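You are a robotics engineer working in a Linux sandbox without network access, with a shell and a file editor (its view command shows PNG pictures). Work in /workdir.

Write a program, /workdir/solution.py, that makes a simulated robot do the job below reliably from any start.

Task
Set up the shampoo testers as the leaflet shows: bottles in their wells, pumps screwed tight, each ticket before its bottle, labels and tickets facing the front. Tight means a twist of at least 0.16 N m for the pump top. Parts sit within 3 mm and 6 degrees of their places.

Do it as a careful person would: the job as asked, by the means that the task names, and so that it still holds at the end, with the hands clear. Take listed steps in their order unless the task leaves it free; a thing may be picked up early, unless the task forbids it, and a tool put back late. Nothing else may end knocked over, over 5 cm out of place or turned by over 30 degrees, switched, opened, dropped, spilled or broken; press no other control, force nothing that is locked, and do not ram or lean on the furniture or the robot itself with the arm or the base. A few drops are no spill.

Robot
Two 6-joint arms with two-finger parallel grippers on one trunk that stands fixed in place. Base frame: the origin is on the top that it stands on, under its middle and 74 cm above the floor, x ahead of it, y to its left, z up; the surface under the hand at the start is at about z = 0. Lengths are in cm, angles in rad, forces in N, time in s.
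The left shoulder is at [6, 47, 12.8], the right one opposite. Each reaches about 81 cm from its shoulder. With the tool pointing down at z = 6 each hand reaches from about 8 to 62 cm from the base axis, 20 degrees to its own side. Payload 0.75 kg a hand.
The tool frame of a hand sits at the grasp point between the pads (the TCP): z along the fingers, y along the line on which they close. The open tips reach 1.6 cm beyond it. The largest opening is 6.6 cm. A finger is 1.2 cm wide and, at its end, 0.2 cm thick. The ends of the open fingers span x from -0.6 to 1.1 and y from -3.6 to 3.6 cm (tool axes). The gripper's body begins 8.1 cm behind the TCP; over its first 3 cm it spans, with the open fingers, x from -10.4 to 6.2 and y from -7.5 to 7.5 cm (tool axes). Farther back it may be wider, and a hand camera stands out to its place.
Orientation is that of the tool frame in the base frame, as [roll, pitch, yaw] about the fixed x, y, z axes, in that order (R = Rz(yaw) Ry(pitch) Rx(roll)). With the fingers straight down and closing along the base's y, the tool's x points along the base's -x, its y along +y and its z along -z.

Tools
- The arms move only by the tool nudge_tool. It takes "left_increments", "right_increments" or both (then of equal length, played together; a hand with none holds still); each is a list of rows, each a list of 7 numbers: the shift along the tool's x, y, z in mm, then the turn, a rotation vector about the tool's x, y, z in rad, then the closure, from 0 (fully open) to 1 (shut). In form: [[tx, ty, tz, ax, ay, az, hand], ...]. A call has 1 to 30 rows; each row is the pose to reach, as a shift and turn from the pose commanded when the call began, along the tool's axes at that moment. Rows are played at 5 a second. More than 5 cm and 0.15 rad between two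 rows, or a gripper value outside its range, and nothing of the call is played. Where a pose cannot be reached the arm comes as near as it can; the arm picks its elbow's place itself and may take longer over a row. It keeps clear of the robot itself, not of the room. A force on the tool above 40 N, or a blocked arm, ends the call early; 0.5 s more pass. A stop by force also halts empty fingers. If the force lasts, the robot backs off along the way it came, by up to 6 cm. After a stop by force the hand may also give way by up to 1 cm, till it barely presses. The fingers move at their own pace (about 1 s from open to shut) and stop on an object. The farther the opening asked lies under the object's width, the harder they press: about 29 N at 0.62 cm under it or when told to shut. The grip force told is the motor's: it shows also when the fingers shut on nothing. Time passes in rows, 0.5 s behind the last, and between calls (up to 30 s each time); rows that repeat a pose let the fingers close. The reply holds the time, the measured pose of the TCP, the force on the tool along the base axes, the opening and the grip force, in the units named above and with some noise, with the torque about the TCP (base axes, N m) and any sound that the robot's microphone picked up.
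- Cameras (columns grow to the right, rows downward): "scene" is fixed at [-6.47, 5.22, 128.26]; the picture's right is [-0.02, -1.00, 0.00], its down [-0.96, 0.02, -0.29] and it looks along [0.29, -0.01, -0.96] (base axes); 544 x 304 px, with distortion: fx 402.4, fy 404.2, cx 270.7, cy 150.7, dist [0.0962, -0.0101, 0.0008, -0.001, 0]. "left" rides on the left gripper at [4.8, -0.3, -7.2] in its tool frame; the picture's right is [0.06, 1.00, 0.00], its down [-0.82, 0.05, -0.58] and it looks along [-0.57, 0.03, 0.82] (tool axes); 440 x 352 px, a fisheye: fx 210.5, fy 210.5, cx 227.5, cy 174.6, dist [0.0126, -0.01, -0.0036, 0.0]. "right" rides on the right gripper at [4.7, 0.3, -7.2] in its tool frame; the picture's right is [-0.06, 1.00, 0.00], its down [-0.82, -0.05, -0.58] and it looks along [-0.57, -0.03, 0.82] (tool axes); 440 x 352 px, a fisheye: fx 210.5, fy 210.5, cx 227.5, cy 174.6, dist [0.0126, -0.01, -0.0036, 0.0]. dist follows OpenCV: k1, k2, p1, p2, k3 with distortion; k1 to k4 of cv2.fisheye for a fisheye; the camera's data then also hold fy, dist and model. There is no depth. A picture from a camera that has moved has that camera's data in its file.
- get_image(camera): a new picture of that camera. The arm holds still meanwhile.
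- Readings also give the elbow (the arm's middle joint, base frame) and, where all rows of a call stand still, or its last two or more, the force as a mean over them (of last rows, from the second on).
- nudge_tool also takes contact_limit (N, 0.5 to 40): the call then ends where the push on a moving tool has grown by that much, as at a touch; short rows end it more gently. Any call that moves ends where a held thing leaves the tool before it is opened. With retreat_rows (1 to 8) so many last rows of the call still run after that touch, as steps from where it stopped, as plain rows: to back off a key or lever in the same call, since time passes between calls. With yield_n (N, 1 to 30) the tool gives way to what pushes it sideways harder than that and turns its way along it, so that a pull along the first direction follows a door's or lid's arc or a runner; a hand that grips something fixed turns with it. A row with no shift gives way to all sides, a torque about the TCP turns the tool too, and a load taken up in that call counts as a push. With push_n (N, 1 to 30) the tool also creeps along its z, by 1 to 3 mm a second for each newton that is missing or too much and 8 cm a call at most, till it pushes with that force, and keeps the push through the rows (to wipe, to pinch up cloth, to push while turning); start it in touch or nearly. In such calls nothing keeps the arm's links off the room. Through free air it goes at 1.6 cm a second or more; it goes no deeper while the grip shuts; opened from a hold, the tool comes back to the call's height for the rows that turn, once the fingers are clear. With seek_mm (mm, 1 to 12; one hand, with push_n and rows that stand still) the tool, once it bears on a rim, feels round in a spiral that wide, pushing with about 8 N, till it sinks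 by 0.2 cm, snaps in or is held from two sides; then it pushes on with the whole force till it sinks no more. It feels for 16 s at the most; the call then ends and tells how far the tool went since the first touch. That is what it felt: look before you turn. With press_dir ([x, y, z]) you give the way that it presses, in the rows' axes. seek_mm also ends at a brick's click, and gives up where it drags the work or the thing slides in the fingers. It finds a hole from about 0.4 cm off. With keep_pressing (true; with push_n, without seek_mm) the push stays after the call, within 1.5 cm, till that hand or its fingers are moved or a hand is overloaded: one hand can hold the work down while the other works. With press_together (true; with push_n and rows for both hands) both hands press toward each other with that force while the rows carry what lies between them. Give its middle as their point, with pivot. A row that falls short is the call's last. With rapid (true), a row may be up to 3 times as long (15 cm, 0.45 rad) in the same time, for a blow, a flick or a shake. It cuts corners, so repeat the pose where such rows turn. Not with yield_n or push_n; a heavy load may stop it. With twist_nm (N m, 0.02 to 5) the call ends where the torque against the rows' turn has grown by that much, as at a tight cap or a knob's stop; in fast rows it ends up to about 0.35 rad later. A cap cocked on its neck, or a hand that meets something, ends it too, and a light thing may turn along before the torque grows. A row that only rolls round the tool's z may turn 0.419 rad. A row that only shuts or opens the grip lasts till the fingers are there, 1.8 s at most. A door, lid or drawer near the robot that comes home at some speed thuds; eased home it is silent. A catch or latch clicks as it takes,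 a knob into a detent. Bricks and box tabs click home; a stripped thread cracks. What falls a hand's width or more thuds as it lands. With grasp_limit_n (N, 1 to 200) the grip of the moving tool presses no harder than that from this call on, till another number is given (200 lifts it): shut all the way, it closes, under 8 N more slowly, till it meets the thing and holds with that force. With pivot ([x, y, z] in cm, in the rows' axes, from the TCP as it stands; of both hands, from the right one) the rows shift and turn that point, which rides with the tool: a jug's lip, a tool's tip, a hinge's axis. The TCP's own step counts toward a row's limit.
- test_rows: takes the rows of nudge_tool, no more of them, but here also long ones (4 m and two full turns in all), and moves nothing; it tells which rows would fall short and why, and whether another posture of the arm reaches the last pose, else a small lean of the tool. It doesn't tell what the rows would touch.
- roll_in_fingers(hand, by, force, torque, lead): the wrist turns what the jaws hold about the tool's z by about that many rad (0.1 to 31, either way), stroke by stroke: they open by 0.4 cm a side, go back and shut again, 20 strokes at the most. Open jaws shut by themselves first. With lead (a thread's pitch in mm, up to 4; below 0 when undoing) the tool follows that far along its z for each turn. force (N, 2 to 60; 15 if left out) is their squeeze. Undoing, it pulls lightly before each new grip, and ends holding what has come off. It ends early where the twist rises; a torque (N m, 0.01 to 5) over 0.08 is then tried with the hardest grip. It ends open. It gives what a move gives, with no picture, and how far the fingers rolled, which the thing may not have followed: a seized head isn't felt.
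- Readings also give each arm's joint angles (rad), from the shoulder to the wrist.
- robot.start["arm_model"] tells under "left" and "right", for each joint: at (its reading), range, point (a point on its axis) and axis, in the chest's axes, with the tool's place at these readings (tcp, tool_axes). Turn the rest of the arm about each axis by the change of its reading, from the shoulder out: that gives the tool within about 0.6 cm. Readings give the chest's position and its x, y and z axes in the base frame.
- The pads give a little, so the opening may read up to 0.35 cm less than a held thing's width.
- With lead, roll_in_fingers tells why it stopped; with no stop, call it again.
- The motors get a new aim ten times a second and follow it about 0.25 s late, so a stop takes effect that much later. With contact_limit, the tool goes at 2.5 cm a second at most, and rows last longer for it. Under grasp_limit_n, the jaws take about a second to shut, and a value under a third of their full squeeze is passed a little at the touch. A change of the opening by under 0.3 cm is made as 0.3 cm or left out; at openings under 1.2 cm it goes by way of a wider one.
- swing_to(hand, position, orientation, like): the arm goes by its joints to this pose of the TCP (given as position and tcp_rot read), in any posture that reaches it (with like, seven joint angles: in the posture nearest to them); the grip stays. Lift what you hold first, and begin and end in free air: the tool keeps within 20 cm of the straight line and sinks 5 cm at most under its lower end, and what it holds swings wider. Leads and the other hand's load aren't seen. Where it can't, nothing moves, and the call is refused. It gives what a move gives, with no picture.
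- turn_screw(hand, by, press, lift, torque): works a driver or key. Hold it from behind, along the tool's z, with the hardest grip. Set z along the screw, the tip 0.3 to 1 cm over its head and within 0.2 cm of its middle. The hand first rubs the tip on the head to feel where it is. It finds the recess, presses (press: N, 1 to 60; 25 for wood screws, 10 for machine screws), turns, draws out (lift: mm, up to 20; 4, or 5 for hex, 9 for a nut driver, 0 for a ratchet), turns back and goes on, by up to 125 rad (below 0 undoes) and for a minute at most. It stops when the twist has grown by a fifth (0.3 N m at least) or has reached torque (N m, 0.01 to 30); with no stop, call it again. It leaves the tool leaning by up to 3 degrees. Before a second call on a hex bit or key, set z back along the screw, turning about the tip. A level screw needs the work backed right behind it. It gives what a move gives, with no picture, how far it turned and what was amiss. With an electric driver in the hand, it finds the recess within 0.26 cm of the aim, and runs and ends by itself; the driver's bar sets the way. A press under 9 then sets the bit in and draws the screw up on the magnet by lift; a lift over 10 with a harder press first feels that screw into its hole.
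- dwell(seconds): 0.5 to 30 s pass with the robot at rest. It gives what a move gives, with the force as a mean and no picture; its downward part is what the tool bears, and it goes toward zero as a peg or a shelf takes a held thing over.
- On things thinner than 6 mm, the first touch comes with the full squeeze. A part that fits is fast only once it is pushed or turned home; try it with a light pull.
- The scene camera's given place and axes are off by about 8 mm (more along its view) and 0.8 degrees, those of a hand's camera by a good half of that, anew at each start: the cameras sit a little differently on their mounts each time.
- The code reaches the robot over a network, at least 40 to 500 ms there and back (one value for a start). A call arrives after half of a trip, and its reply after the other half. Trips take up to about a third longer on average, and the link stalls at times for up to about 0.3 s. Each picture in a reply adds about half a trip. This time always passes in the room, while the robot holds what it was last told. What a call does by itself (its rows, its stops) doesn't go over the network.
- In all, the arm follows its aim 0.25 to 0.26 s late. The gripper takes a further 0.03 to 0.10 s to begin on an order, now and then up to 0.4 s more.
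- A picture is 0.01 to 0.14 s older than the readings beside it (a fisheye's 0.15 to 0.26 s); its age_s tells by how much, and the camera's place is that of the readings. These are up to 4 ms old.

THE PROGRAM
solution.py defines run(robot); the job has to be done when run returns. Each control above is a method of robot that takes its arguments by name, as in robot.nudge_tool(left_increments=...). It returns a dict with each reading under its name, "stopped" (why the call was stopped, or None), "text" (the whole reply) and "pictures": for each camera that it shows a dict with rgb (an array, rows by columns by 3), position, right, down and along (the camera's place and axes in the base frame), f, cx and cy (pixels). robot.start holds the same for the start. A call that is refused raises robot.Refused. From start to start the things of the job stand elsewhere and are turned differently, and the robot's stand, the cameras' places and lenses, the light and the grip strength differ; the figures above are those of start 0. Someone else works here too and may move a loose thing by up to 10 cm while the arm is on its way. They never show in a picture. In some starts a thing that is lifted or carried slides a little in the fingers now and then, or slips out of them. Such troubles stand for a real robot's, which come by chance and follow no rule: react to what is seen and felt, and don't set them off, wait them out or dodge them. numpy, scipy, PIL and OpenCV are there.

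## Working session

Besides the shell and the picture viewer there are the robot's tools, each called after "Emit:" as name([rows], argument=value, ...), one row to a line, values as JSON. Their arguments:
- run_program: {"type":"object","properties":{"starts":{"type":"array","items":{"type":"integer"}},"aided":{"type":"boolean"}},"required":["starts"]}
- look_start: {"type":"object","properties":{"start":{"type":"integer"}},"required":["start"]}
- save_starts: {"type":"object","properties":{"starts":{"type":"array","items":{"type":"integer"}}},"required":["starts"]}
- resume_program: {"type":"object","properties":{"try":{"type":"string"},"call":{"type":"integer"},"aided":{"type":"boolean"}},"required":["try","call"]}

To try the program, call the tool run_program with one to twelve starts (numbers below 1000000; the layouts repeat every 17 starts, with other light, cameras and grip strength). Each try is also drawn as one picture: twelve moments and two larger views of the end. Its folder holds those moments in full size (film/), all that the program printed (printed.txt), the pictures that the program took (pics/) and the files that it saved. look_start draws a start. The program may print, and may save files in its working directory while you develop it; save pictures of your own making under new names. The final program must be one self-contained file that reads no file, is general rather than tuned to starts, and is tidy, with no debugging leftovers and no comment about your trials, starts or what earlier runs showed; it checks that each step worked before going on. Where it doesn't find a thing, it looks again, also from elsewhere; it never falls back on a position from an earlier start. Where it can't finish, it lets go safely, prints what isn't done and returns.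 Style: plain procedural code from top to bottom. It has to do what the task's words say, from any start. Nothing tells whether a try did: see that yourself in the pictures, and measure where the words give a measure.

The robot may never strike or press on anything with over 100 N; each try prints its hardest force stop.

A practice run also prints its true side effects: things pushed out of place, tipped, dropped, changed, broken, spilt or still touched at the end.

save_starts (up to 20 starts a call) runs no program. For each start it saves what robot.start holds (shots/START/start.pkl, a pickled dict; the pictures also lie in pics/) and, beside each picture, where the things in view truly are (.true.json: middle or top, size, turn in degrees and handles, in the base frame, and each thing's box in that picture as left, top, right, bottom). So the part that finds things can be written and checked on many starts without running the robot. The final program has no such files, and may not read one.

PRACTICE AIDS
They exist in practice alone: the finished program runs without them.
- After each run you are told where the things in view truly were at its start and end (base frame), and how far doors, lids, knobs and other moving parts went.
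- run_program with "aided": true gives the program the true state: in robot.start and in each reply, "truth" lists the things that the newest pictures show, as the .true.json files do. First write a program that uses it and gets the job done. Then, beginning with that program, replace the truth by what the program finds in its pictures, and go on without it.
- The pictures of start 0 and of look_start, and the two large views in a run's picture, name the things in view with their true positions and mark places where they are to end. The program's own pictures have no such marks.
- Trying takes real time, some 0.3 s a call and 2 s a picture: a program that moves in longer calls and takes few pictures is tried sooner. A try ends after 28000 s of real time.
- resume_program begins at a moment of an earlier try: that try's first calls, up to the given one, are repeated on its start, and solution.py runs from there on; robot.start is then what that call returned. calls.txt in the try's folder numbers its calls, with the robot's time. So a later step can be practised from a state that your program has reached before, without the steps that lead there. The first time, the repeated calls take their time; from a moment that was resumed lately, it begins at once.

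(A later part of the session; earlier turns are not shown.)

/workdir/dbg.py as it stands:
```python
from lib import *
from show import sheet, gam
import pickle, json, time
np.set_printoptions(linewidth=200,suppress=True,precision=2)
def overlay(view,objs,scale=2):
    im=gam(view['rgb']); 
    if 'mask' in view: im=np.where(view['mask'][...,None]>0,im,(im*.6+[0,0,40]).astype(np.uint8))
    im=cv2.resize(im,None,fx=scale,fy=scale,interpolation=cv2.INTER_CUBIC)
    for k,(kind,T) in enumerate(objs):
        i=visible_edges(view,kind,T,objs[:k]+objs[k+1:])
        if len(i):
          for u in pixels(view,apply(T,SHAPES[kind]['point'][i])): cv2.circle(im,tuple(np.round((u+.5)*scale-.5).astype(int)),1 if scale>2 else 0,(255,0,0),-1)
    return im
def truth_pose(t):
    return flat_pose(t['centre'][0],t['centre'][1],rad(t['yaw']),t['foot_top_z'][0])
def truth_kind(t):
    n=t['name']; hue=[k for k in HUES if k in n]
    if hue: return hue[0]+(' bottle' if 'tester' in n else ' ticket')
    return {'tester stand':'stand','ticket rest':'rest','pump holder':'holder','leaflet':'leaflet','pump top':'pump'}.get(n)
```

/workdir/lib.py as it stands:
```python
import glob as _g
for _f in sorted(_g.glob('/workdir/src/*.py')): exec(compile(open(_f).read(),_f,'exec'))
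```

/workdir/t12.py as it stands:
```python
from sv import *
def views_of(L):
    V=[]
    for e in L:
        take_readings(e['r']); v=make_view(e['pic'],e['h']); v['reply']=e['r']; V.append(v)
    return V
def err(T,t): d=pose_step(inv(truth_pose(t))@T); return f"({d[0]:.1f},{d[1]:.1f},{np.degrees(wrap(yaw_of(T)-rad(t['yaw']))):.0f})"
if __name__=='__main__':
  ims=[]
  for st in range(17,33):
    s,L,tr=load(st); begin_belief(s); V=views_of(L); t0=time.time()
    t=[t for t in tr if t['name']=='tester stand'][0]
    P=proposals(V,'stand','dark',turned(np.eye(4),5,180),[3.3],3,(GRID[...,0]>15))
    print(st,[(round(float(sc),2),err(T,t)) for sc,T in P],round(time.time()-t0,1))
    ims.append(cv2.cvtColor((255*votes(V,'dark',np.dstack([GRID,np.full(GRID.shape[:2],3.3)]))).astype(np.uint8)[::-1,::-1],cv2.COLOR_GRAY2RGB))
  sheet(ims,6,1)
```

Emit:
run_program(starts=[35,36,37,38,39,40,41,42], aided=true)

```text
start 35: the program ran to its end; ended at 656 s after 334 calls; force stops 0; side effects: none; picture: runs/036_start35/film.png
truly, at the start (base frame, cm): tester stand middle [40.1, 8.1, 1.7], turned 77.0 degrees; wild fig tester middle [34.6, 30.3, 5.3], turned 113.0 degrees; wild fig ticket middle [20.1, 13.1, 3.1], turned -63.0 degrees; olive leaf tester middle [44.0, 33.2, 5.3], turned -127.0 degrees; olive leaf ticket middle [23.5, 6.4, 3.1], turned -63.0 degrees; almond tester middle [17.8, 30.8, 5.3], turned 14.0 degrees; almond ticket middle [16.7, 19.8, 3.1], turned -63.0 degrees; pump top middle [13.1, -19.8, 1.3], turned -58.0 degrees; pump top middle [47.3, -19.5, 1.3], turned -93.0 degrees; pump top middle [17.8, -16.6, 1.3], turned -179.0 degrees; pump holder middle [27.8, -18.7, 4.9], turned -85.0 degrees; lane divider middle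 [36.5, 47.0, 5.9], turned 0.0 degrees; divider rest middle [36.5, 47.0, 1.5], turned 0.0 degrees; ticket rest middle [20.1, 13.1, 1.1], turned -63.0 degrees; leaflet middle [64.7, 12.4, 13.3], turned -93.0 degrees; new bud box middle [36.8, 58.2, 3.8], turned -93.0 degrees
truly, at the end (base frame, cm): tester stand middle [40.1, 8.1, 1.7], turned 77.0 degrees; wild fig tester middle [36.1, -0.6, 6.1], turned 77.0 degrees; wild fig ticket middle [20.1, 13.1, 3.1], turned -63.0 degrees; olive leaf tester middle [38.3, 8.7, 6.1], turned 77.0 degrees; olive leaf ticket middle [23.5, 6.4, 3.1], turned -63.0 degrees; almond tester middle [40.5, 17.9, 6.1], turned 76.0 degrees; almond ticket middle [16.7, 19.8, 3.1], turned -63.0 degrees; pump top middle [13.1, -19.8, 1.3], turned -58.0 degrees; pump top middle [36.8, -0.9, 8.9], turned 66.0 degrees; pump top middle [17.8, -16.6, 1.3], turned -179.0 degrees; new bud box middle [28.0, 58.2, 3.8], turned 86.0 degrees; lane divider middle [36.5, 47.0, 5.9], turned 0.0 degrees; divider rest middle [36.5, 47.0, 1.5], turned 0.0 degrees; new bud box middle [36.8, 58.2, 3.8], turned -93.0 degrees; pump holder middle [27.8, -18.7, 4.9], turned -85.0 degrees; new bud box middle [45.6, 58.2, 3.8], turned -82.0 degrees
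97    look#42 pump 1:28/14! fig bott:58/39 est[-9.56 1.60 13.64 yaw68 tilt2] 
 263   500   put_down -> False 
 263   500   let_go right 4.60
 265   503    lose pump 1 -> None 
 269   510   look#43 stand:83/166 
 272   515   look#44 stand:69/147 
 276   525   look#45 stand:79/249 
 279   530   look#46 stand:50/163! 
 279   530   find pump 1 -> False 
 282   534   look#47 stand:52/157! 
 285   542   look#48 stand:81/237 
 286   546   go_to off 0.64 [-0.03 -0.32 -0.55]
 288   547   look#49 stand:77/194 
 292   557   look#50 stand:96/122 
 292   557   find pump 1 -> False 
 333   650   find pump 1 -> False (6s)
 333   650  put_in_place -> False 
Not done: putting a pump on the fig bottle, and all later steps.
VERDICT FAIL 650s 334 calls fb 0.2/0/0 ft 27.1/-140/0! fp 14.9! ob 0.2/0/0 ot 21.2/-140/0! op None! ab 0.2/-1/0 at 30.3/-140/0! ap None!
settles 27 err pct [0.09 0.13 0.16 0.23] calls 1.3 {'left': array([ 5., 10., 13.,  3.,  4.,  4.]), 'right': array([ 6., 12.,  9.,  4.,  2.,  6.])}

start 36: the program ran to its end; ended at 305 s after 115 calls; force stops 0; side effects: none; picture: runs/036_start36/film.png
truly, at the start (base frame, cm): tester stand middle [37.8, 9.2, 1.7], turned -88.0 degrees; wild fig tester middle [37.7, 35.6, 5.3], turned -89.0 degrees; wild fig ticket middle [18.3, 15.7, 3.1], turned -64.0 degrees; olive leaf tester middle [45.0, 34.4, 5.3], turned -54.0 degrees; olive leaf ticket middle [21.6, 8.9, 3.1], turned -64.0 degrees; almond tester middle [28.5, 33.4, 5.3], turned 23.0 degrees; almond ticket middle [15.1, 22.4, 3.1], turned -64.0 degrees; pump top middle [6.2, -15.9, 1.3], turned 20.0 degrees; pump top middle [15.0, 8.0, 1.3], turned -127.0 degrees; pump top middle [35.6, -15.4, 1.7], turned -97.0 degrees; lane divider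 middle [36.5, 47.0, 5.9], turned 0.0 degrees; divider rest middle [36.5, 47.0, 1.5], turned 0.0 degrees; pump holder middle [26.3, -15.9, 4.9], turned -104.0 degrees; new bud box middle [28.0, 58.2, 3.8], turned 86.0 degrees; ticket rest middle [18.4, 15.7, 1.1], turned -64.0 degrees; new bud box middle [36.8, 58.2, 3.8], turned -93.0 degrees
truly, at the end (base frame, cm): tester stand middle [37.8, 9.2, 1.7], turned -88.0 degrees; wild fig tester middle [37.7, 35.6, 5.3], turned -89.0 degrees; olive leaf tester middle [45.0, 34.4, 5.3], turned -54.0 degrees; olive leaf ticket middle [21.6, 8.9, 3.1], turned -64.0 degrees; almond tester middle [28.5, 33.4, 5.3], turned 23.0 degrees; almond ticket middle [15.1, 22.4, 3.1], turned -64.0 degrees; pump top middle [6.2, -15.9, 1.3], turned 20.0 degrees; pump top middle [15.0, 8.0, 1.3], turned -127.0 degrees; pump top middle [35.6, -15.4, 1.7], turned -97.0 degrees; pump holder middle [26.3, -15.9, 4.9], turned -104.0 degrees; ticket rest middle [18.4, 15.7, 1.1], turned -64.0 degrees; leaflet middle [62.0, 12.2, 13.3], turned -90.0 degrees
2, in send_
    r=_send(robot,side,commands,**o); e.update(after=inverse(side,reading(r,side)),stopped=r['stopped'],F=r[side+'_force'],sag=sag(side,true_joints(side))); MOVES.append(e); return r
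  File "/workdir/src/g_move.py", line 43, in send
    reply = note(robot.nudge_tool(**{side + '_increments': rows}, **options))
                 ~~~~~~~~~~~~~~~~^^^^^^^^^^^^^^^^^^^^^^^^^^^^^^^^^^^^^^^^^^^
  File "/workdir/harness.py", line 12, in g
    out=f(**kw); s.n+=1
           ~~~~~~~~~~~~^^
Refused: row 10 steps farther than a row can; nothing moved
VERDICT FAIL 299s 114 calls fb 16.9/-1/0! ft 14.8/24/0! fp None! ob 25.7/34/0! ot 11.6/24/0! op None! ab 35.5/111/0! at 29.4/24/0! ap None!
settles 1 err pct [0. 0. 0. 0.] calls 0.0 {'left': array([ 4., 11.,  9.,  2.,  3.,  6.]), 'right': array([ 4., 11.,  9.,  2.,  3.,  6.])}

start 37: the program ran to its end; ended at 1377 s after 652 calls; force stops 0; side effects: none; picture: runs/036_start37/film.png
truly, at the start (base frame, cm): tester stand middle [28.2, 2.8, 1.7], turned -92.0 degrees; wild fig tester middle [42.9, 15.8, 5.3], turned -74.0 degrees; wild fig ticket middle [15.3, -0.9, 3.1], turned -89.0 degrees; olive leaf tester middle [41.7, 28.6, 5.3], turned -145.0 degrees; olive leaf ticket middle [15.4, -8.4, 3.1], turned -89.0 degrees; almond tester middle [31.2, 24.1, 5.3], turned -12.0 degrees; almond ticket middle [15.2, 6.6, 3.1], turned -89.0 degrees; pump top middle [43.1, -7.9, 1.3], turned -36.0 degrees; pump top middle [44.5, 3.5, 2.3], turned 72.0 degrees; pump top middle [17.5, -25.1, 1.3], turned -68.0 degrees; pump holder middle [24.9, -22.7, 4.9], turned -106.0 degrees; leaflet middle [58.4, 5.6, 13.3], turned -91.0 degrees; ticket rest middle [15.3, -0.9, 1.1], turned -89.0 degrees; lane divider middle [31.5, 42.0, 5.9], turned 0.0 degrees; divider rest middle [31.5, 42.0, 1.5], turned 0.0 degrees; new bud box middle [31.8, 53.2, 3.8], turned -93.0 degrees
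truly, at the end (base frame, cm): tester stand middle [28.2, 2.8, 1.7], turned -92.0 degrees; wild fig tester middle [30.4, 12.3, 6.1], turned -92.0 degrees; wild fig ticket middle [15.3, -0.9, 3.1], turned -89.0 degrees; olive leaf tester middle [30.0, 2.8, 6.1], turned -91.0 degrees; olive leaf ticket middle [15.4, -8.4, 3.1], turned -89.0 degrees; almond tester middle [29.7, -6.8, 6.1], turned -92.0 degrees; almond ticket middle [15.2, 6.6, 3.1], turned -89.0 degrees; pump top middle [29.7, 11.9, 7.6], turned -58.0 degrees; pump top middle [30.8, 2.6, 7.6], turned 76.0 degrees; pump top middle [17.7, -25.2, 1.2], turned -65.0 degrees; new bud box middle [23.0, 53.2, 3.8], turned 86.0 degrees; lane divider middle [31.5, 42.0, 5.9], turned 0.0 degrees; new bud box middle [31.8, 53.2, 3.8], turned -93.0 degrees; divider rest middle [31.5, 42.0, 1.5], turned 0.0 degrees; new bud box middle [40.6, 53.2, 3.8], turned -82.0 degrees; pump holder middle [24.9, -22.7, 4.9], turned -106.0 degrees
-2.22]
 632  1325    look#106 pump 3:57/102 
 634  1329   pick_up -> False 
 634  1329   plan_move pump 3 -> <right tilt60 w3.1 c3.0 final> (10s)
 634  1329   pick_up pump 3 <right tilt60 w3.1 c3.0 final>
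 637  1343    go_to off 2.20 [-0.33  0.49 -2.13]
 639  1344    look#107 pump 3:69/100~0.0,12 
 641  1348   pick_up -> False 
 641  1348   plan_move pump 3 -> <right tilt60 w3.1 c2.9 final> (9s)
 641  1348   pick_up pump 3 <right tilt60 w3.1 c2.9 final>
 644  1362    go_to off 2.06 [-0.42  0.39 -1.98]
 646  1363    look#108 pump 3:69/104 
 648  1367   pick_up -> False 
 648  1367  put_in_place -> False 
 651  1376  go_to off 2.03 [ 0.95 -0.57 -1.71]
Not done: putting a pump on the almond bottle, and all later steps.
VERDICT FAIL 1376s 652 calls fb 0.1/0/0 ft 15.9/3/0! fp 13.4 ob 0.1/1/0 ot 14.0/3/0! op 13.4 ab 0.1/0/0 at 15.4/3/0! ap None!
settles 54 err pct [0.11 0.17 0.24 1.19] calls 1.5 {'left': array([ 4., 12.,  8.,  2.,  3.,  5.]), 'right': array([ 8., 22., 12.,  5.,  6.,  3.])}

start 38: the program ran to its end; ended at 1041 s after 515 calls; force stops 0; side effects: none; picture: runs/036_start38/film.png
truly, at the start (base frame, cm): tester stand middle [29.9, 6.3, 1.7], turned -87.0 degrees; wild fig tester middle [29.7, 26.6, 5.3], turned 33.0 degrees; wild fig ticket middle [13.5, 7.1, 3.1], turned -105.0 degrees; olive leaf tester middle [42.5, 27.2, 5.3], turned -84.0 degrees; olive leaf ticket middle [11.6, -0.1, 3.1], turned -105.0 degrees; almond tester middle [21.6, 28.9, 5.3], turned -31.0 degrees; almond ticket middle [15.3, 14.4, 3.1], turned -105.0 degrees; pump top middle [32.3, -31.1, 1.8], turned -175.0 degrees; pump top middle [42.3, -18.4, 1.3], turned -137.0 degrees; pump top middle [9.7, -13.3, 1.3], turned 159.0 degrees; pump holder middle [29.7, -26.6, 4.9], turned -85.0 degrees; leaflet middle [54.4, -0.8, 13.3], turned -85.0 degrees; lane divider middle [31.5, 42.0, 5.9], turned 0.0 degrees; ticket rest middle [13.5, 7.1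, 1.1], turned -105.0 degrees; divider rest middle [31.5, 42.0, 1.5], turned 0.0 degrees; new bud box middle [31.8, 53.2, 3.8], turned -93.0 degrees
truly, at the end (base frame, cm): tester stand middle [29.9, 6.3, 1.7], turned -87.0 degrees; wild fig tester middle [31.3, 15.9, 6.1], turned -86.0 degrees; wild fig ticket middle [13.5, 7.1, 3.1], turned -105.0 degrees; olive leaf tester middle [31.7, 6.4, 6.1], turned -89.0 degrees; olive leaf ticket middle [11.6, -0.1, 3.1], turned -105.0 degrees; almond tester middle [32.0, -3.1, 6.1], turned -88.0 degrees; almond ticket middle [15.3, 14.4, 3.1], turned -105.0 degrees; pump top middle [32.3, -31.1, 1.8], turned -175.0 degrees; pump top middle [32.3, 6.1, 7.6], turned 65.0 degrees; pump top middle [31.6, 16.5, 7.6], turned 154.0 degrees; pump holder middle [29.7, -26.6, 4.9], turned -85.0 degrees; new bud box middle [23.0, 53.2, 3.8], turned 86.0 degrees; lane divider middle [31.5, 42.0, 5.9], turned 0.0 degrees; new bud box middle [31.8, 53.2, 3.8], turned -93.0 degrees; divider rest middle [31.5, 42.0, 1.5], turned 0.0 degrees; new bud box middle [40.6, 53.2, 3.8], turned -82.0 degrees
in send_
    r=_send(robot,side,commands,**o); e.update(after=inverse(side,reading(r,side)),stopped=r['stopped'],F=r[side+'_force'],sag=sag(side,true_joints(side))); MOVES.append(e); return r
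  File "/workdir/src/g_move.py", line 43, in send
    reply = note(robot.nudge_tool(**{side + '_increments': rows}, **options))
                 ~~~~~~~~~~~~~~~~^^^^^^^^^^^^^^^^^^^^^^^^^^^^^^^^^^^^^^^^^^^
  File "/workdir/harness.py", line 12, in g
    out=f(**kw); s.n+=1
           ~~~~~~~~~~~~^^
Refused: row 13 steps farther than a row can; nothing moved
VERDICT FAIL 1039s 514 calls fb 0.2/1/0 ft 14.1/-18/0! fp 13.4 ob 0.1/-2/0 ot 15.0/-18/0! op 13.4 ab 0.1/-1/0 at 20.7/-18/0! ap None!
settles 45 err pct [0.11 0.15 0.2  0.29] calls 0.8 {'left': array([ 6., 12., 10.,  2.,  2.,  7.]), 'right': array([ 4., 12., 10.,  4.,  2.,  6.])}

start 39: the program ran to its end; ended at 1382 s after 721 calls; force stops 0; side effects: none; picture: runs/036_start39/film.png
truly, at the start (base frame, cm): tester stand middle [34.9, 4.4, 1.7], turned -82.0 degrees; wild fig tester middle [29.6, 24.5, 5.3], turned -84.0 degrees; wild fig ticket middle [18.2, 5.4, 3.1], turned -96.0 degrees; olive leaf tester middle [37.9, 28.1, 5.3], turned -122.0 degrees; olive leaf ticket middle [17.4, -2.0, 3.1], turned -96.0 degrees; almond tester middle [11.6, 26.1, 5.3], turned 26.0 degrees; almond ticket middle [19.0, 12.9, 3.1], turned -96.0 degrees; pump top middle [8.2, -21.2, 1.3], turned -36.0 degrees; pump top middle [27.7, -11.2, 1.3], turned -103.0 degrees; pump top middle [15.3, -30.0, 1.3], turned -50.0 degrees; pump holder middle [20.7, -22.0, 4.9], turned -96.0 degrees; leaflet middle [56.1, 11.3, 13.3], turned -90.0 degrees; ticket rest middle [18.2, 5.4, 1.1], turned -96.0 degrees; lane divider middle [31.5, 42.0, 5.9], turned 0.0 degrees; divider rest middle [31.5, 42.0, 1.5], turned 0.0 degrees; new bud box middle [31.8, 53.2, 3.8], turned -93.0 degrees
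truly, at the end (base frame, cm): tester stand middle [34.9, 4.4, 1.7], turned -82.0 degrees; wild fig tester middle [35.4, 14.0, 6.1], turned -83.0 degrees; wild fig ticket middle [29.1, 13.1, 4.2], turned -83.0 degrees; olive leaf tester middle [36.6, 4.7, 6.1], turned -82.0 degrees; olive leaf ticket middle [30.3, 3.7, 4.2], turned -83.0 degrees; almond tester middle [38.0, -4.8, 6.1], turned -81.0 degrees; almond ticket middle [31.6, -5.8, 4.2], turned -82.0 degrees; pump top middle [38.1, -4.0, 7.6], turned 172.0 degrees; pump top middle [35.8, 13.5, 7.6], turned 37.0 degrees; pump top middle [36.3, 4.0, 7.6], turned -17.0 degrees; new bud box middle [23.0, 53.2, 3.8], turned 86.0 degrees; lane divider middle [31.5, 42.0, 5.9], turned 0.0 degrees; new bud box middle [31.8, 53.2, 3.8], turned -93.0 degrees; divider rest middle [31.5, 42.0, 1.5], turned 0.0 degrees; new bud box middle [40.6, 53.2, 3.8], turned -82.0 degrees; pump holder middle [20.7, -22.1, 4.9], turned -96.0 degrees
ight tilt25 w0.3 c0.3 final>
 689  1334    look#104 stand:43/91! almond t:88/32 
 692  1337    look#105 stand:49/82! almond t:83/38 
 697  1344    look#106 stand:58/94! almond t:66/42~0.2,2 
 697  1344   put_down almond ticket <right tilt25 w0.3 c0.3 final>
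 700  1351    look#107 almond t:97/41 stand:79/135~0.2,1 est[9.77 -4.60 3.60 yaw0 tilt1] true[9.94 -4.73 foot3.6 yaw1 tilt2]
 706  1358    look#108 almond t:96/41 stand:78/136 est[9.50 -4.58 3.64 yaw0 tilt0] true[9.64 -4.69 foot3.6 yaw1 tilt1]
 713  1369    lower 0.9 -> True 0.69 Fz 2.3
 714  1370    lower 0 -> True 0.02 Fz 8.5
 719  1376    look#109 stand:69/169 almond t:98/31 est[9.49 -4.63 1.60 yaw0 tilt1] true[9.64 -4.69 foot1.6 yaw-0 tilt0]
The testers are set up.
VERDICT OK 1381s 721 calls fb 0.1/-1/0 ft 0.1/-1/0 fp 13.4 ob 0.1/0/0 ot 0.1/-1/0 op 13.4 ab 0.1/1/0 at 0.1/0/0 ap 13.4
settles 75 err pct [0.12 0.18 0.22 0.44] calls 1.6 {'left': array([ 5., 10.,  8.,  1.,  2.,  6.]), 'right': array([ 4., 13.,  7.,  4.,  2.,  6.])}

start 40: the program ran to its end; ended at 1659 s after 870 calls; force stops 0; side effects: none; picture: runs/036_start40/film.png
truly, at the start (base frame, cm): tester stand middle [35.8, 10.6, 1.7], turned -101.0 degrees; wild fig tester middle [34.3, 33.0, 5.3], turned -74.0 degrees; wild fig ticket middle [20.4, 9.0, 3.1], turned -95.0 degrees; olive leaf tester middle [47.2, 30.7, 5.3], turned -95.0 degrees; olive leaf ticket middle [19.9, 1.6, 3.1], turned -95.0 degrees; almond tester middle [17.5, 30.5, 5.3], turned -17.0 degrees; almond ticket middle [21.0, 16.5, 3.1], turned -95.0 degrees; pump top middle [13.4, -1.3, 1.3], turned -148.0 degrees; pump top middle [45.8, -24.9, 1.3], turned 156.0 degrees; pump top middle [59.3, -24.2, 1.3], turned -109.0 degrees; pump holder middle [44.2, -15.8, 4.9], turned -89.0 degrees; ticket rest middle [20.4, 9.0, 1.1], turned -95.0 degrees; lane divider middle [36.5, 47.0, 5.9], turned 0.0 degrees; divider rest middle [36.5, 47.0, 1.5], turned 0.0 degrees; leaflet middle [64.5, 11.6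, 13.3], turned -87.0 degrees; new bud box middle [36.8, 58.2, 3.8], turned -93.0 degrees
truly, at the end (base frame, cm): tester stand middle [35.8, 10.6, 1.7], turned -101.0 degrees; wild fig tester middle [39.3, 19.5, 6.1], turned -101.0 degrees; wild fig ticket middle [33.0, 20.7, 4.2], turned -101.0 degrees; olive leaf tester middle [37.5, 10.3, 6.1], turned -101.0 degrees; olive leaf ticket middle [31.3, 11.5, 4.2], turned -101.0 degrees; almond tester middle [35.8, 0.8, 6.1], turned -101.0 degrees; almond ticket middle [29.5, 2.1, 4.2], turned -101.0 degrees; pump top middle [35.2, 0.5, 7.6], turned -63.0 degrees; pump top middle [40.0, 19.5, 7.6], turned 87.0 degrees; pump top middle [36.7, 10.2, 7.6], turned -82.0 degrees; lane divider middle [36.5, 47.0, 5.9], turned 0.0 degrees; new bud box middle [28.0, 58.2, 3.8], turned 86.0 degrees; divider rest middle [36.5, 47.0, 1.5], turned 0.0 degrees; new bud box middle [36.8, 58.2, 3.8], turned -93.0 degrees; new bud box middle [45.6, 58.2, 3.8], turned -82.0 degrees; ticket rest middle [20.8, 9.2, 1.1], turned -94.0 degrees
! almond t:93/33 
 843  1616    look#140 stand:43/76! almond t:91/41 
 849  1626    look#141 stand:44/83! almond t:93/43~0.2,4 est[-3.31 -15.48 3.30 yaw6 tilt4] true[-3.32 -15.42 foot3.4 yaw7 tilt0]
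 849  1626   put_down almond ticket <left tilt25 w0.3 c0.3 final>
 852  1630    look#142 almond t:99/44 stand:82/105 est[9.52 -4.95 3.92 yaw1 tilt1] true[9.31 -4.91 foot3.9 yaw1 tilt3]
 858  1638    look#143 almond t:99/44 stand:83/108 est[9.49 -4.62 3.76 yaw-0 tilt0] true[9.35 -4.60 foot3.8 yaw0 tilt2]
 862  1644    lower 0.9 -> True 0.60 Fz 2.2
 863  1646    lower 0 -> True -0.07 Fz 7.7
 868  1652    look#144 stand:77/120 almond t:99/32 est[9.52 -4.63 1.61 yaw-0 tilt1] true[9.55 -4.56 foot1.6 yaw0 tilt0]
The testers are set up.
VERDICT OK 1658s 870 calls fb 0.1/0/0 ft 0.1/0/0 fp 13.4 ob 0.0/0/0 ot 0.1/0/0 op 13.4 ab 0.2/0/0 at 0.1/0/0 ap 13.4
settles 91 err pct [0.1  0.15 0.22 0.56] calls 1.4 {'left': array([ 5., 11.,  8.,  1.,  2.,  4.]), 'right': array([ 6., 13., 12.,  3.,  2.,  7.])}

start 41: the program ran to its end; ended at 1649 s after 780 calls; force stops 0; side effects: none; picture: runs/036_start41/film.png
truly, at the start (base frame, cm): tester stand middle [34.3, 19.7, 1.7], turned -93.0 degrees; wild fig tester middle [36.5, 46.1, 5.3], turned -89.0 degrees; wild fig ticket middle [18.5, 21.7, 3.1], turned -109.0 degrees; olive leaf tester middle [49.8, 43.4, 5.3], turned -86.0 degrees; olive leaf ticket middle [16.1, 14.7, 3.1], turned -109.0 degrees; almond tester middle [23.9, 40.5, 5.3], turned -12.0 degrees; almond ticket middle [21.0, 28.8, 3.1], turned -109.0 degrees; pump top middle [14.7, -4.1, 1.3], turned 7.0 degrees; pump top middle [28.5, -13.5, 1.3], turned -131.0 degrees; pump top middle [49.2, 21.3, 1.3], turned -18.0 degrees; pump holder middle [26.0, -2.8, 4.9], turned -99.0 degrees; ticket rest middle [18.5, 21.7, 1.1], turned -109.0 degrees; lane divider middle [36.5, 57.0, 5.9], turned 0.0 degrees; divider rest middle [36.5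, 57.0, 1.5], turned 0.0 degrees; new bud box middle [28.0, 68.2, 3.8], turned 86.0 degrees; new bud box middle [36.8, 68.2, 3.8], turned -93.0 degrees
truly, at the end (base frame, cm): tester stand middle [34.3, 19.7, 1.7], turned -93.0 degrees; wild fig tester middle [36.6, 29.1, 6.1], turned -95.0 degrees; wild fig ticket middle [30.2, 29.4, 4.2], turned -94.0 degrees; olive leaf tester middle [36.1, 19.6, 6.1], turned -94.0 degrees; olive leaf ticket middle [29.7, 20.0, 4.2], turned -94.0 degrees; almond tester middle [35.6, 10.1, 6.1], turned -90.0 degrees; almond ticket middle [29.2, 10.5, 4.2], turned -94.0 degrees; pump top middle [35.8, 10.8, 7.6], turned 169.0 degrees; pump top middle [37.3, 28.9, 7.6], turned 69.0 degrees; pump top middle [36.4, 20.2, 7.6], turned 158.0 degrees; lane divider middle [36.5, 57.0, 5.9], turned 0.0 degrees; divider rest middle [36.5, 57.0, 1.5], turned 0.0 degrees; new bud box middle [28.0, 68.2, 3.8], turned 86.0 degrees; ticket rest middle [18.5, 22.1, 1.1], turned -108.0 degrees; new bud box middle [36.8, 68.2, 3.8], turned -93.0 degrees; new bud box middle [45.6, 68.2, 3.8], turned -82.0 degrees
25 w0.3 c0.4 final>
 748  1596    look#133 stand:84/87 almond t:92/51~0.2,2 
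 751  1600    look#134 stand:76/68 almond t:80/61 
 757  1610    look#135 stand:73/69 almond t:43/46~0.2,6 
 757  1610   put_down almond ticket <left tilt25 w0.3 c0.4 final>
 760  1615    look#136 almond t:79/44~0.7,6 stand:84/82 est[9.67 -4.36 4.97 yaw0 tilt5] true[9.53 -4.21 foot4.3 yaw-0 tilt6]
 766  1624    look#137 almond t:82/44 stand:67/95 est[9.55 -4.59 3.69 yaw-0 tilt1] true[9.35 -4.62 foot2.9 yaw-1 tilt4]
 772  1634    lower 0.9 -> True 0.76 Fz 5.1
 773  1636    lower 0 -> False 0.53 Fz 13.4
 778  1643    look#138 stand:58/202! almond t:98/34 est[9.50 -4.63 1.60 yaw-0 tilt1] true[9.45 -4.61 foot1.6 yaw-1 tilt1]
The testers are set up.
VERDICT OK 1648s 780 calls fb 0.1/-2/0 ft 0.1/-1/0 fp 13.4 ob 0.1/-1/0 ot 0.1/-1/0 op 13.4 ab 0.1/3/0 at 0.1/-1/1 ap 13.4
settles 81 err pct [0.12 0.15 0.22 0.69] calls 0.9 {'left': array([ 5., 12.,  4.,  1.,  2.,  4.]), 'right': array([ 6., 13.,  7.,  2.,  2.,  3.])}

start 42: the program ran to its end; ended at 1061 s after 537 calls; force stops 0; side effects: none; picture: runs/036_start42/film.png
truly, at the start (base frame, cm): tester stand middle [34.8, 10.4, 1.7], turned -85.0 degrees; wild fig tester middle [33.8, 36.8, 5.3], turned -95.0 degrees; wild fig ticket middle [21.4, 6.4, 3.1], turned -95.0 degrees; olive leaf tester middle [45.5, 34.5, 5.3], turned -135.0 degrees; olive leaf ticket middle [20.7, -1.1, 3.1], turned -95.0 degrees; almond tester middle [20.8, 28.7, 5.3], turned 118.0 degrees; almond ticket middle [22.0, 13.9, 3.1], turned -95.0 degrees; pump top middle [28.8, -19.1, 1.3], turned -95.0 degrees; pump top middle [37.7, -8.6, 1.8], turned -51.0 degrees; pump top middle [45.0, -17.1, 1.3], turned 11.0 degrees; pump holder middle [37.7, -12.9, 4.9], turned -85.0 degrees; ticket rest middle [21.4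, 6.4, 1.1], turned -95.0 degrees; lane divider middle [36.5, 47.0, 5.9], turned 0.0 degrees; leaflet middle [65.5, 9.8, 13.3], turned -86.0 degrees; divider rest middle [36.5, 47.0, 1.5], turned 0.0 degrees
truly, at the end (base frame, cm): tester stand middle [34.8, 10.4, 1.7], turned -85.0 degrees; wild fig tester middle [35.9, 20.0, 6.1], turned -87.0 degrees; wild fig ticket middle [21.4, 6.4, 3.1], turned -95.0 degrees; olive leaf tester middle [36.5, 10.6, 6.1], turned -86.0 degrees; olive leaf ticket middle [20.7, -1.1, 3.1], turned -95.0 degrees; almond tester middle [37.5, 1.1, 6.1], turned -85.0 degrees; almond ticket middle [22.0, 13.9, 3.1], turned -95.0 degrees; pump top middle [36.7, 11.3, 7.6], turned 161.0 degrees; pump top middle [37.7, -8.6, 1.7], turned -51.0 degrees; pump top middle [35.2, 20.1, 7.6], turned -95.0 degrees; lane divider middle [36.5, 47.0, 5.9], turned 0.0 degrees; divider rest middle [36.5, 47.0, 1.5], turned 0.0 degrees; new bud box middle [36.8, 58.2, 3.8], turned -93.0 degrees; new bud box middle [45.6, 58.2, 3.8], turned -82.0 degrees; pump holder middle [37.7, -12.9, 4.9], turned -85.0 degrees
olive bo:95/21~0.2,2 est[-0.13 1.94 1.06 yaw-7 tilt1] true[0.06 1.80 foot0.8 yaw-6 tilt0]
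 527  1038   roll -0.12@0.13 did -0.11 False z12.25 Mz-0.06 open2.96 g29.9
 529  1039   look#89 stand:82/209 olive bo:95/21 est[-0.17 1.90 1.07 yaw-1 tilt1] true[-0.04 1.81 foot0.8 yaw-0 tilt0]
 535  1048   look#90 stand:88/219 olive bo:89/38 pump 2:83/24 est[-0.17 1.84 1.09 yaw-1 tilt1] true[-0.05 1.71 foot0.8 yaw-1 tilt0]
 535  1048   see_nozzle True [ 1.37  0.46 -9.  ] [0.01 0.04 9.34] yaw-112 sum12.5 true[yaw-114 top13.4 tilt0]
 535  1048  put_in_place pump 3 almond bottle
 535  1048   plan_move pump 3 -> None (7s)
 535  1048  put_in_place -> False 
Not done: putting a pump on the almond bottle, and all later steps.
VERDICT FAIL 1061s 537 calls fb 0.2/-2/0 ft 15.3/-10/0! fp 13.4 ob 0.1/-1/0 ot 14.6/-10/0! op 13.4 ab 0.1/0/0 at 16.2/-10/0! ap None!
settles 55 err pct [0.1  0.14 0.18 0.25] calls 1.0 {'left': array([ 5., 11.,  6.,  1.,  2.,  6.]), 'right': array([ 6., 15., 12.,  4.,  2.,  6.])}
```

```bash
cd /workdir && grep -v '^$' runs/036_start35/printed.txt | cut -c1-190 | sed -n '/put_in_place pump 1/,$p' | head -40; echo ======; grep -v '^$' runs/036_start36/printed.txt | cut -c1-190 | head -70
```

```text
 198   393  put_in_place pump 1 fig bottle
 198   393   plan_move pump 1 -> <right tilt90 w0.9 c4.4 [ 48. -21.]> (4s)
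 198   393   pick_up pump 1 <right tilt90 w0.9 c4.4 [ 48. -21.]>
 203   409    look#30 pump 1:95/115~0.4,5 
 206   413    look#31 pump 1:78/120 
 211   420    look#32 pump 1:62/92~0.2,1 
 211   420   put_down pump 1 <right tilt90 w0.9 c4.4 [ 48. -21.]>
 214   426    look#33 pump 1:63/100 
 218   430    look#34 pump 1:65/103 
 222   437    lower 0 -> True 0.22 Fz 13.0
 227   443    look#35 pump 1:77/112~0.4,1 
 227   443   plan_move pump 1 -> <right tilt80 w3.1 c1.5 final> 
 227   443   pick_up pump 1 <right tilt80 w3.1 c1.5 final>
 232   456    look#36 stand:92/82 pump 1:80/96 
 235   459    look#37 stand:94/68 pump 1:82/91~0.2,8 
 240   466    look#38 pump 1:71/61~0.2,2 
 240   466   put_down pump 1 <right tilt80 w3.1 c1.5 final>
 244   476    look#39 pump 1:77/61 fig bott:0/0! est[-9.45 1.57 20.65 yaw67 tilt1] 
 248   480    look#40 pump 1:80/62 fig bott:0/0! est[-9.36 1.63 20.18 yaw68 tilt1] 
 252   485    STOP nudge_tool stopped in row 11 (right hand): the held thing left the tool; the commanded pose is now the measured one
 253   489    lower 3.4 -> True 3.44 Fz -0.6
 255   490    look#41 pump 1:44/18 fig bott:63/39 est[-9.36 1.62 14.11 yaw68 tilt0] 
 261   497    look#42 pump 1:28/14! fig bott:58/39 est[-9.56 1.60 13.64 yaw68 tilt2] 
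 263   500   put_down -> False 
 263   500   let_go right 4.60
 265   503    lose pump 1 -> None 
 269   510   look#43 stand:83/166 
 272   515   look#44 stand:69/147 
 276   525   look#45 stand:79/249 
 279   530   look#46 stand:50/163! 
 279   530   find pump 1 -> False 
 282   534   look#47 stand:52/157! 
 285   542   look#48 stand:81/237 
 286   546   go_to off 0.64 [-0.03 -0.32 -0.55]
 288   547   look#49 stand:77/194 
 292   557   look#50 stand:96/122 
 292   557   find pump 1 -> False 
 333   650   find pump 1 -> False (6s)
 333   650  put_in_place -> False 
Not done: putting a pump on the fig bottle, and all later steps.
======
   4     7  explore 
  44    91   find stand -> True 
  44    91   find rest -> True 
  44    91   find holder -> True 
  44    91   find leaflet -> True 
  44    91   find fig bottle -> True 
  44    91   find olive bottle -> True 
  44    91   find almond bottle -> True 
  44    91   find fig ticket -> True 
  44    91   find olive ticket -> True 
  44    91   find almond ticket -> True 
  44    91   find pump 1 -> True (11s)
  44    91   find pump 3 -> False (7s)
  44    91   read_leaflet  -> ('fig', 'olive', 'almond') 
  85   207   find pump 3 -> True (12s)
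  85   207   read_leaflet  -> ('fig', 'olive', 'almond') 
  85   207   study fig bottle
  85   207   study olive bottle
  85   207   study almond bottle
  85   207   study fig ticket
  85   207   study olive ticket
  85   207   study almond ticket
  85   207   study pump 1
  88   226    look#0 stand:84/78 pump 1:80/73 
  91   231    look#1 pump 1:70/53 
  91   231   study pump 2
  94   240    look#2 stand:76/185 pump 2:74/73 
  97   248    look#3 pump 2:65/62~0.2,1 
  97   248   study pump 3
 100   257    look#4 stand:78/199 pump 3:55/49~2.5,4 
 104   271    look#5 pump 3:70/82~0.4,11 
 107   280    look#6 stand:71/137 pump 3:82/78~0.2,18 
 110   289    look#7 stand:97/87 pump 3:66/61~0.1,7 
 113   299    look#8 pump 3:64/43~0.0,6 
Traceback (most recent call last):
  File "/workdir/harness.py", line 133, in main
    try: f(robot)
         ~^^^^^^^
  File "/workdir/src/z_run.py", line 29, in run
    order = explore(robot)
  File "/workdir/harness.py", line 35, in g
    try: r=f(*a,**k)
           ~^^^^^^^^
  File "/workdir/src/k_look.py", line 141, in explore
    if is_known(name) and not study(robot, name, views):
                              ~~~~~^^^^^^^^^^^^^^^^^^^^
  File "/workdir/harness.py", line 35, in g
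    try: r=f(*a,**k)
           ~^^^^^^^^
  File "/workdir/src/k_look.py", line 100, in study
    view = look_from_elsewhere(robot, middle_of(name), views, [name])
  File "/workdir/src/k_look.py", line 82, in look_from_elsewhere
    if travel(robot, side, T, speed=4):
       ~~~~~~^^^^^^^^^^^^^^^^^^^^^^^^^
  File "/workdir/src/g_move.py", line 158, in travel
    return park(robot, OTHER[side]) and go_to(robot, side, T, **options)
                                        ~~~~~^^^^^^^^^^^^^^^^^^^^^^^^^^^
  File "/workdir/harness.py", line 107, in go_
    r=_go(robot,side,T,**k)
  File "/workdir/src/g_move.py", line 144, in go_to
    if path is None or play(robot, side, path, speed)['stopped']:
                       ~~~~^^^^^^^^^^^^^^^^^^^^^^^^^^
  File "/workdir/src/g_move.py", line 75, in play
    return send(robot, side, commands + commands[-1:] * 2, **options)
  File "/workdir/harness.py", line 82, in send_
    r=_send(robot,side,commands,**o); e.update(after=inverse(side,reading(r,side)),stopped=r['stopped'],F=r[side+'_force'],sag=sag(side,true_joints(side))); MOVES.append(e); return r
  File "/workdir/src/g_move.py", line 43, in send
    reply = note(robot.nudge_tool(**{side + '_increments': rows}, **options))
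                 ~~~~~~~~~~~~~~~~^^^^^^^^^^^^^^^^^^^^^^^^^^^^^^^^^^^^^^^^^^^
  File "/workdir/harness.py", line 12, in g
```

```bash
cd /workdir && grep -v '^$' runs/036_start37/printed.txt | cut -c1-190 | sed -n '/put_in_place pump 3/,$p' | head -50; echo ======; grep -v '^$' runs/036_start38/printed.txt | cut -c1-190 | sed -n '/put_in_place pump 3/,/Traceback/p' | head -40; cat showlog.py; python showlog.py runs/036_start35 "[39,40,41,42,43,44]" 3 1
```

```text
 471   940  put_in_place pump 3 almond bottle
 471   940   plan_move pump 3 -> <right tilt60 w3.1 c2.7 final> (5s)
 471   940   pick_up pump 3 <right tilt60 w3.1 c2.7 final>
 478   965    look#75 pump 3:55/116~0.0,6 
 482   970    look#76 pump 3:52/116 
 490   982    look#77 pump 3:38/88! 
 491   985    let_go right 4.10
 493   988     lose pump 3 -> None 
 494   991   pick_up -> False 
 497   995   look#78 stand:86/98 
 500  1000   look#79 
 504  1010   look#80 
 507  1015   look#81 stand:72/35 
 507  1015   find pump 3 -> True (4s)
 507  1015   study pump 3
 510  1026    look#82 pump 3:86/26 
 514  1035    look#83 pump 3:64/48 
 514  1035   plan_move pump 3 -> <right tilt60 w3.1 c2.8 final> (6s)
 514  1035   pick_up pump 3 <right tilt60 w3.1 c2.8 final>
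 519  1054    look#84 pump 3:58/114~0.0,4 
 523  1059    look#85 pump 3:54/115 
 532  1072    look#86 pump 3:26/99! 
 533  1075    let_go right 4.10
 535  1078     lose pump 3 -> None 
 536  1081   pick_up -> False 
 539  1085   look#87 stand:83/121 
 542  1090   look#88 stand:72/60 
 545  1095   look#89 stand:75/44 
 548  1103   look#90 stand:88/72 
 548  1103   find pump 3 -> True (4s)
 548  1103   study pump 3
 551  1112    look#91 pump 3:66/52 
 554  1119    look#92 pump 3:82/25 
 554  1119   plan_move pump 3 -> <right tilt60 w3.1 c3.0 final> (9s)
 554  1119   pick_up pump 3 <right tilt60 w3.1 c3.0 final>
 560  1147    look#93 pump 3:53/112~0.0,3 
 564  1152    look#94 pump 3:59/116 
 570  1162    look#95 pump 3:34/88! 
 571  1165    let_go right 4.10
 573  1167     lose pump 3 -> None 
 574  1170   pick_up -> False 
 577  1174   look#96 stand:94/107 
 580  1180   look#97 stand:89/85 
 583  1185   look#98 
 587  1196   look#99 stand:87/102 
 587  1196   find pump 3 -> True (4s)
 587  1196   study pump 3
 592  1215    look#100 pump 3:77/54 
 595  1222    look#101 stand:82/51 pump 3:57/56 
 595  1222   plan_move pump 3 -> <right tilt60 w3.1 c3.1 final> (9s)
======
 476   963  put_in_place pump 3 almond bottle
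 480   972   look#72 
 483   979   look#73 stand:92/47 
 486   983   look#74 stand:97/62 
 489   990   look#75 stand:89/35 
 489   990   find pump 3 -> False 
 492   995   look#76 
 495  1002   look#77 stand:95/79 
 498  1009   look#78 
 501  1014   look#79 stand:97/72 
 501  1014   find pump 3 -> True 
 501  1014   study pump 3
 504  1020    look#80 stand:96/61 pump 3:57/74~2.9,11 
 507  1026    look#81 stand:90/61 pump 3:85/23~1.0,1 
 510  1032    look#82 pump 3:77/59~0.1,6 
 513  1039    look#83 stand:75/37 pump 3:68/58~0.0,9 
Traceback (most recent call last):
from dbg import *
import sys
L=pickle.load(open(sys.argv[1]+'/log.pkl','rb')); idx=eval(sys.argv[2]); cols=int(sys.argv[3]); sc=float(sys.argv[4])
crop=eval(sys.argv[5]) if len(sys.argv)>5 else None
ims=[]
for i in idx:
    e=L[i]; v=dict(e['pic'],pose=e['pose'],mask=np.ones_like(e['mask'])); im=overlay(v,e['objs'] if len(sys.argv)<7 else [],sc)
    if crop: im=im[int(crop[1]*sc):int(crop[3]*sc),int(crop[0]*sc):int(crop[2]*sc)].copy()
    ims.append(im)
sheet(ims,cols,1,labels=[f"{i} {L[i]['h']} {L[i]['tag']}" for i in idx])
```

View /workdir/tmp/a.png

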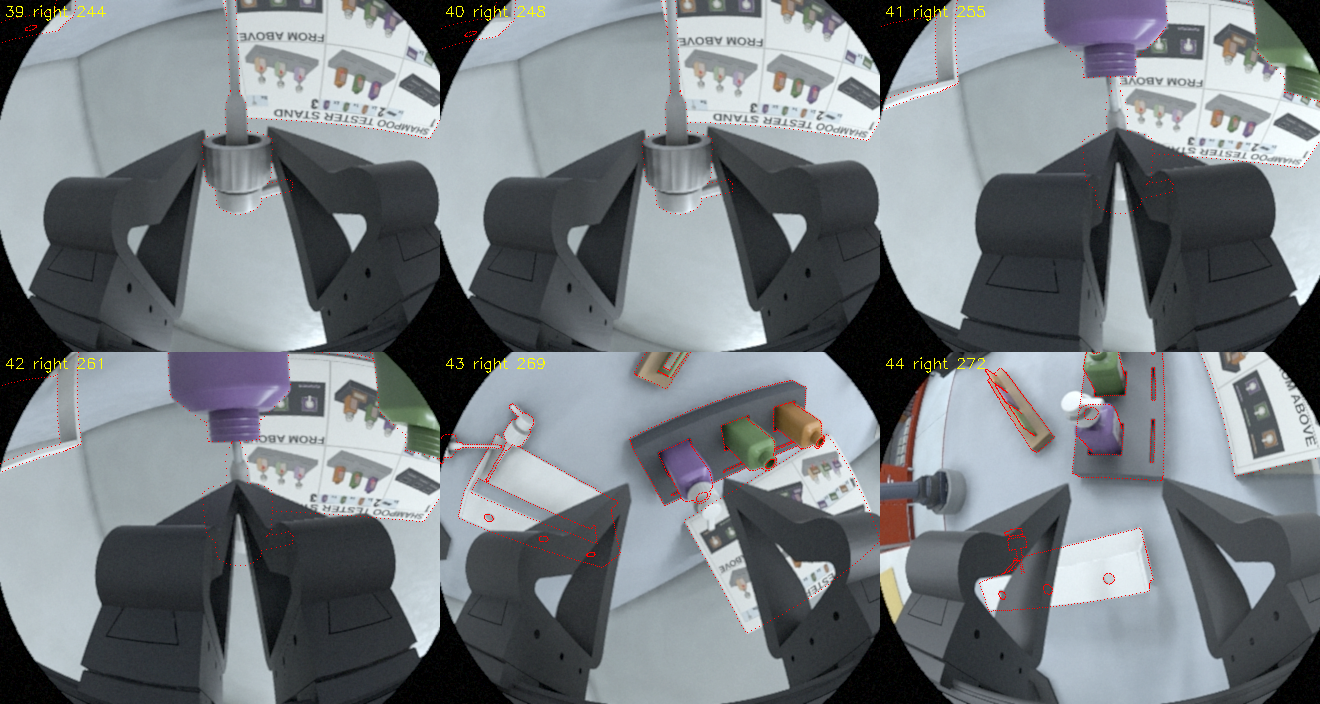

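```bash
cd /workdir && python showlog.py runs/036_start37 "[75,76,77,84,85,86,106,107,108]" 3 1
```

```text
(no output)
```

View /workdir/tmp/a.png

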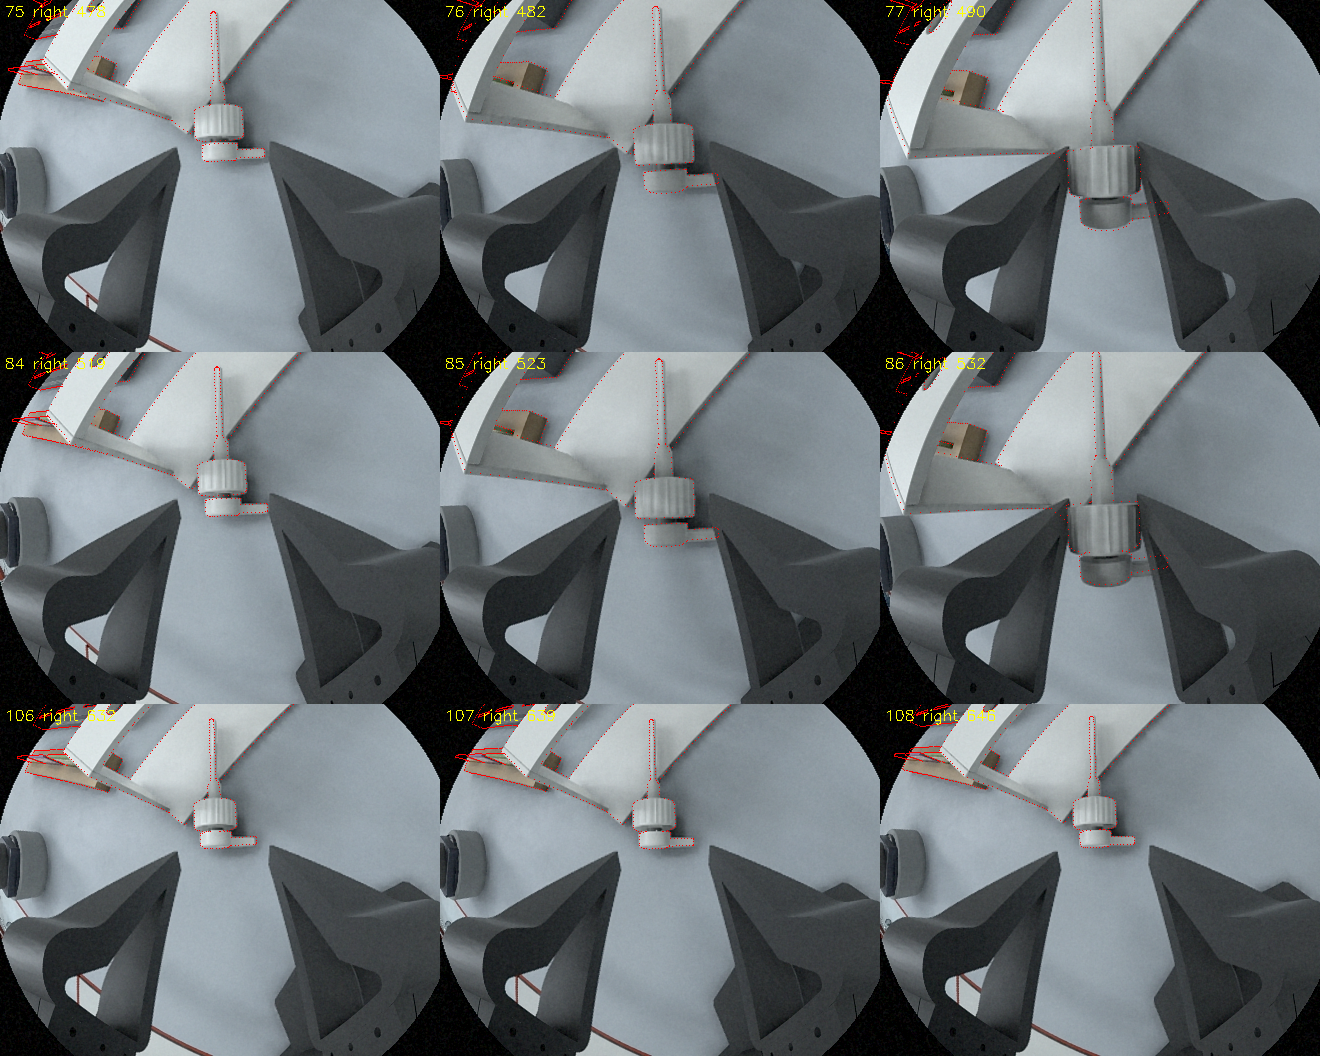

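```bash
cd /workdir && grep -v '^$' runs/036_start37/printed.txt | cut -c1-190 | sed -n '/^ 595/,$p' | head -24; cat t24.py; cat t14.py | head -40
```

```text
 595  1222    look#101 stand:82/51 pump 3:57/56 
 595  1222   plan_move pump 3 -> <right tilt60 w3.1 c3.1 final> (9s)
 595  1222   pick_up pump 3 <right tilt60 w3.1 c3.1 final>
 599  1243    look#102 pump 3:57/113 
 601  1246   pick_up -> False 
 601  1246   plan_move pump 3 -> <right tilt60 w3.1 c3.0 final> (10s)
 601  1246   pick_up pump 3 <right tilt60 w3.1 c3.0 final>
 604  1260    go_to off 2.11 [ 0.07  0.2  -2.1 ]
 606  1262    look#103 pump 3:58/107 
 612  1271    settle 1.19 [-0.14  0.22 -1.12]
 613  1273   pick_up -> False 
 613  1273   plan_move pump 3 -> <right tilt60 w3.1 c3.0 final> (11s)
 613  1273   pick_up pump 3 <right tilt60 w3.1 c3.0 final>
 616  1287    go_to off 1.23 [ 0.16  0.02 -1.22]
 618  1288    look#104 pump 3:57/109 
 620  1292   pick_up -> False 
 620  1292   plan_move pump 3 -> <right tilt60 w3.1 c3.0 final> (9s)
 620  1292   pick_up pump 3 <right tilt60 w3.1 c3.0 final>
 623  1306    go_to off 1.74 [-0.11  0.33 -1.71]
 625  1307    look#105 pump 3:54/109 
 627  1311   pick_up -> False 
 627  1311   plan_move pump 3 -> <right tilt60 w3.1 c3.0 final> (9s)
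 627  1311   pick_up pump 3 <right tilt60 w3.1 c3.0 final>
 630  1324    go_to off 2.28 [-0.3   0.42 -2.22]
from lib import *
import pickle,sys
np.set_printoptions(linewidth=220,suppress=True,precision=0,sign=' ')
M=pickle.load(open(sys.argv[1]+'/moves.pkl','rb'))
f=lambda v:' '.join(f'{x*1000:4.0f}' for x in v)
for e in M[int(sys.argv[2]):int(sys.argv[3])]:
    s=e['side']; dev=e['after']-e['cmd'][-1]-e['sag']; d=(forward(s,e['after'])-forward(s,e['cmd'][-1]+e['sag']))[:3,3]
    print(e['n'],e['who'][1][:6].ljust(6),f"q2 {e['after'][2]:.2f} | dcmd",f((e['cmd'][-1]-e['last'])[:5]),'| dq',f((e['after']-e['before'])[:5]),'| dev',f(dev[:5]),'|',' '.join(f'{x:5.2f}' for x in d))
from t12 import *
import sys
def restore(st,tag='cal'):
    a,b,V,tr=pickle.load(open(f'tmp/{tag}{st}.pkl','rb')); nodes.clear(); nodes.update(a); belief.clear(); belief.update(b); return V,tr
def rel_err(T,t,tr):
    S=[x for x in tr if x['name']=='tester stand'][0]
    return err(truth_pose(S)@inv(place('stand'))@T,t)
if __name__=='__main__':
  for st in eval(sys.argv[1]):
    V,tr=restore(st); t0=time.time(); out=[]
    for kind,colour,heights,step,span in [('rest','almond',[1,2],5,180),('holder','white',[.3,9.6],5,180),('fig body','fig',[2,5,8],15,90),('olive body','olive',[2,5,8],15,90),('almond body','almond',[2,5,8],15,90)]:
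        t=[t for t in tr if truth_kind(t)==kind.replace('body','bottle')][0]
        P=proposals(V,kind,colour,turned(np.eye(4),step,span),heights,3)
        F=[match(V,kind,T,loose_on_top(T,.8,5 if span>90 else 12),surroundings()) for sc,T in P]
        f=max(F,key=lambda f:f['quality'])
        out.append(f"{kind[:4]} {P[0][0]:.2f} q"+','.join(f"{f['quality']*100:.0f}" for f in F)+rel_err(f['T'],t,tr))
    print(st,' | '.join(out),round(time.time()-t0,1),flush=True)
```

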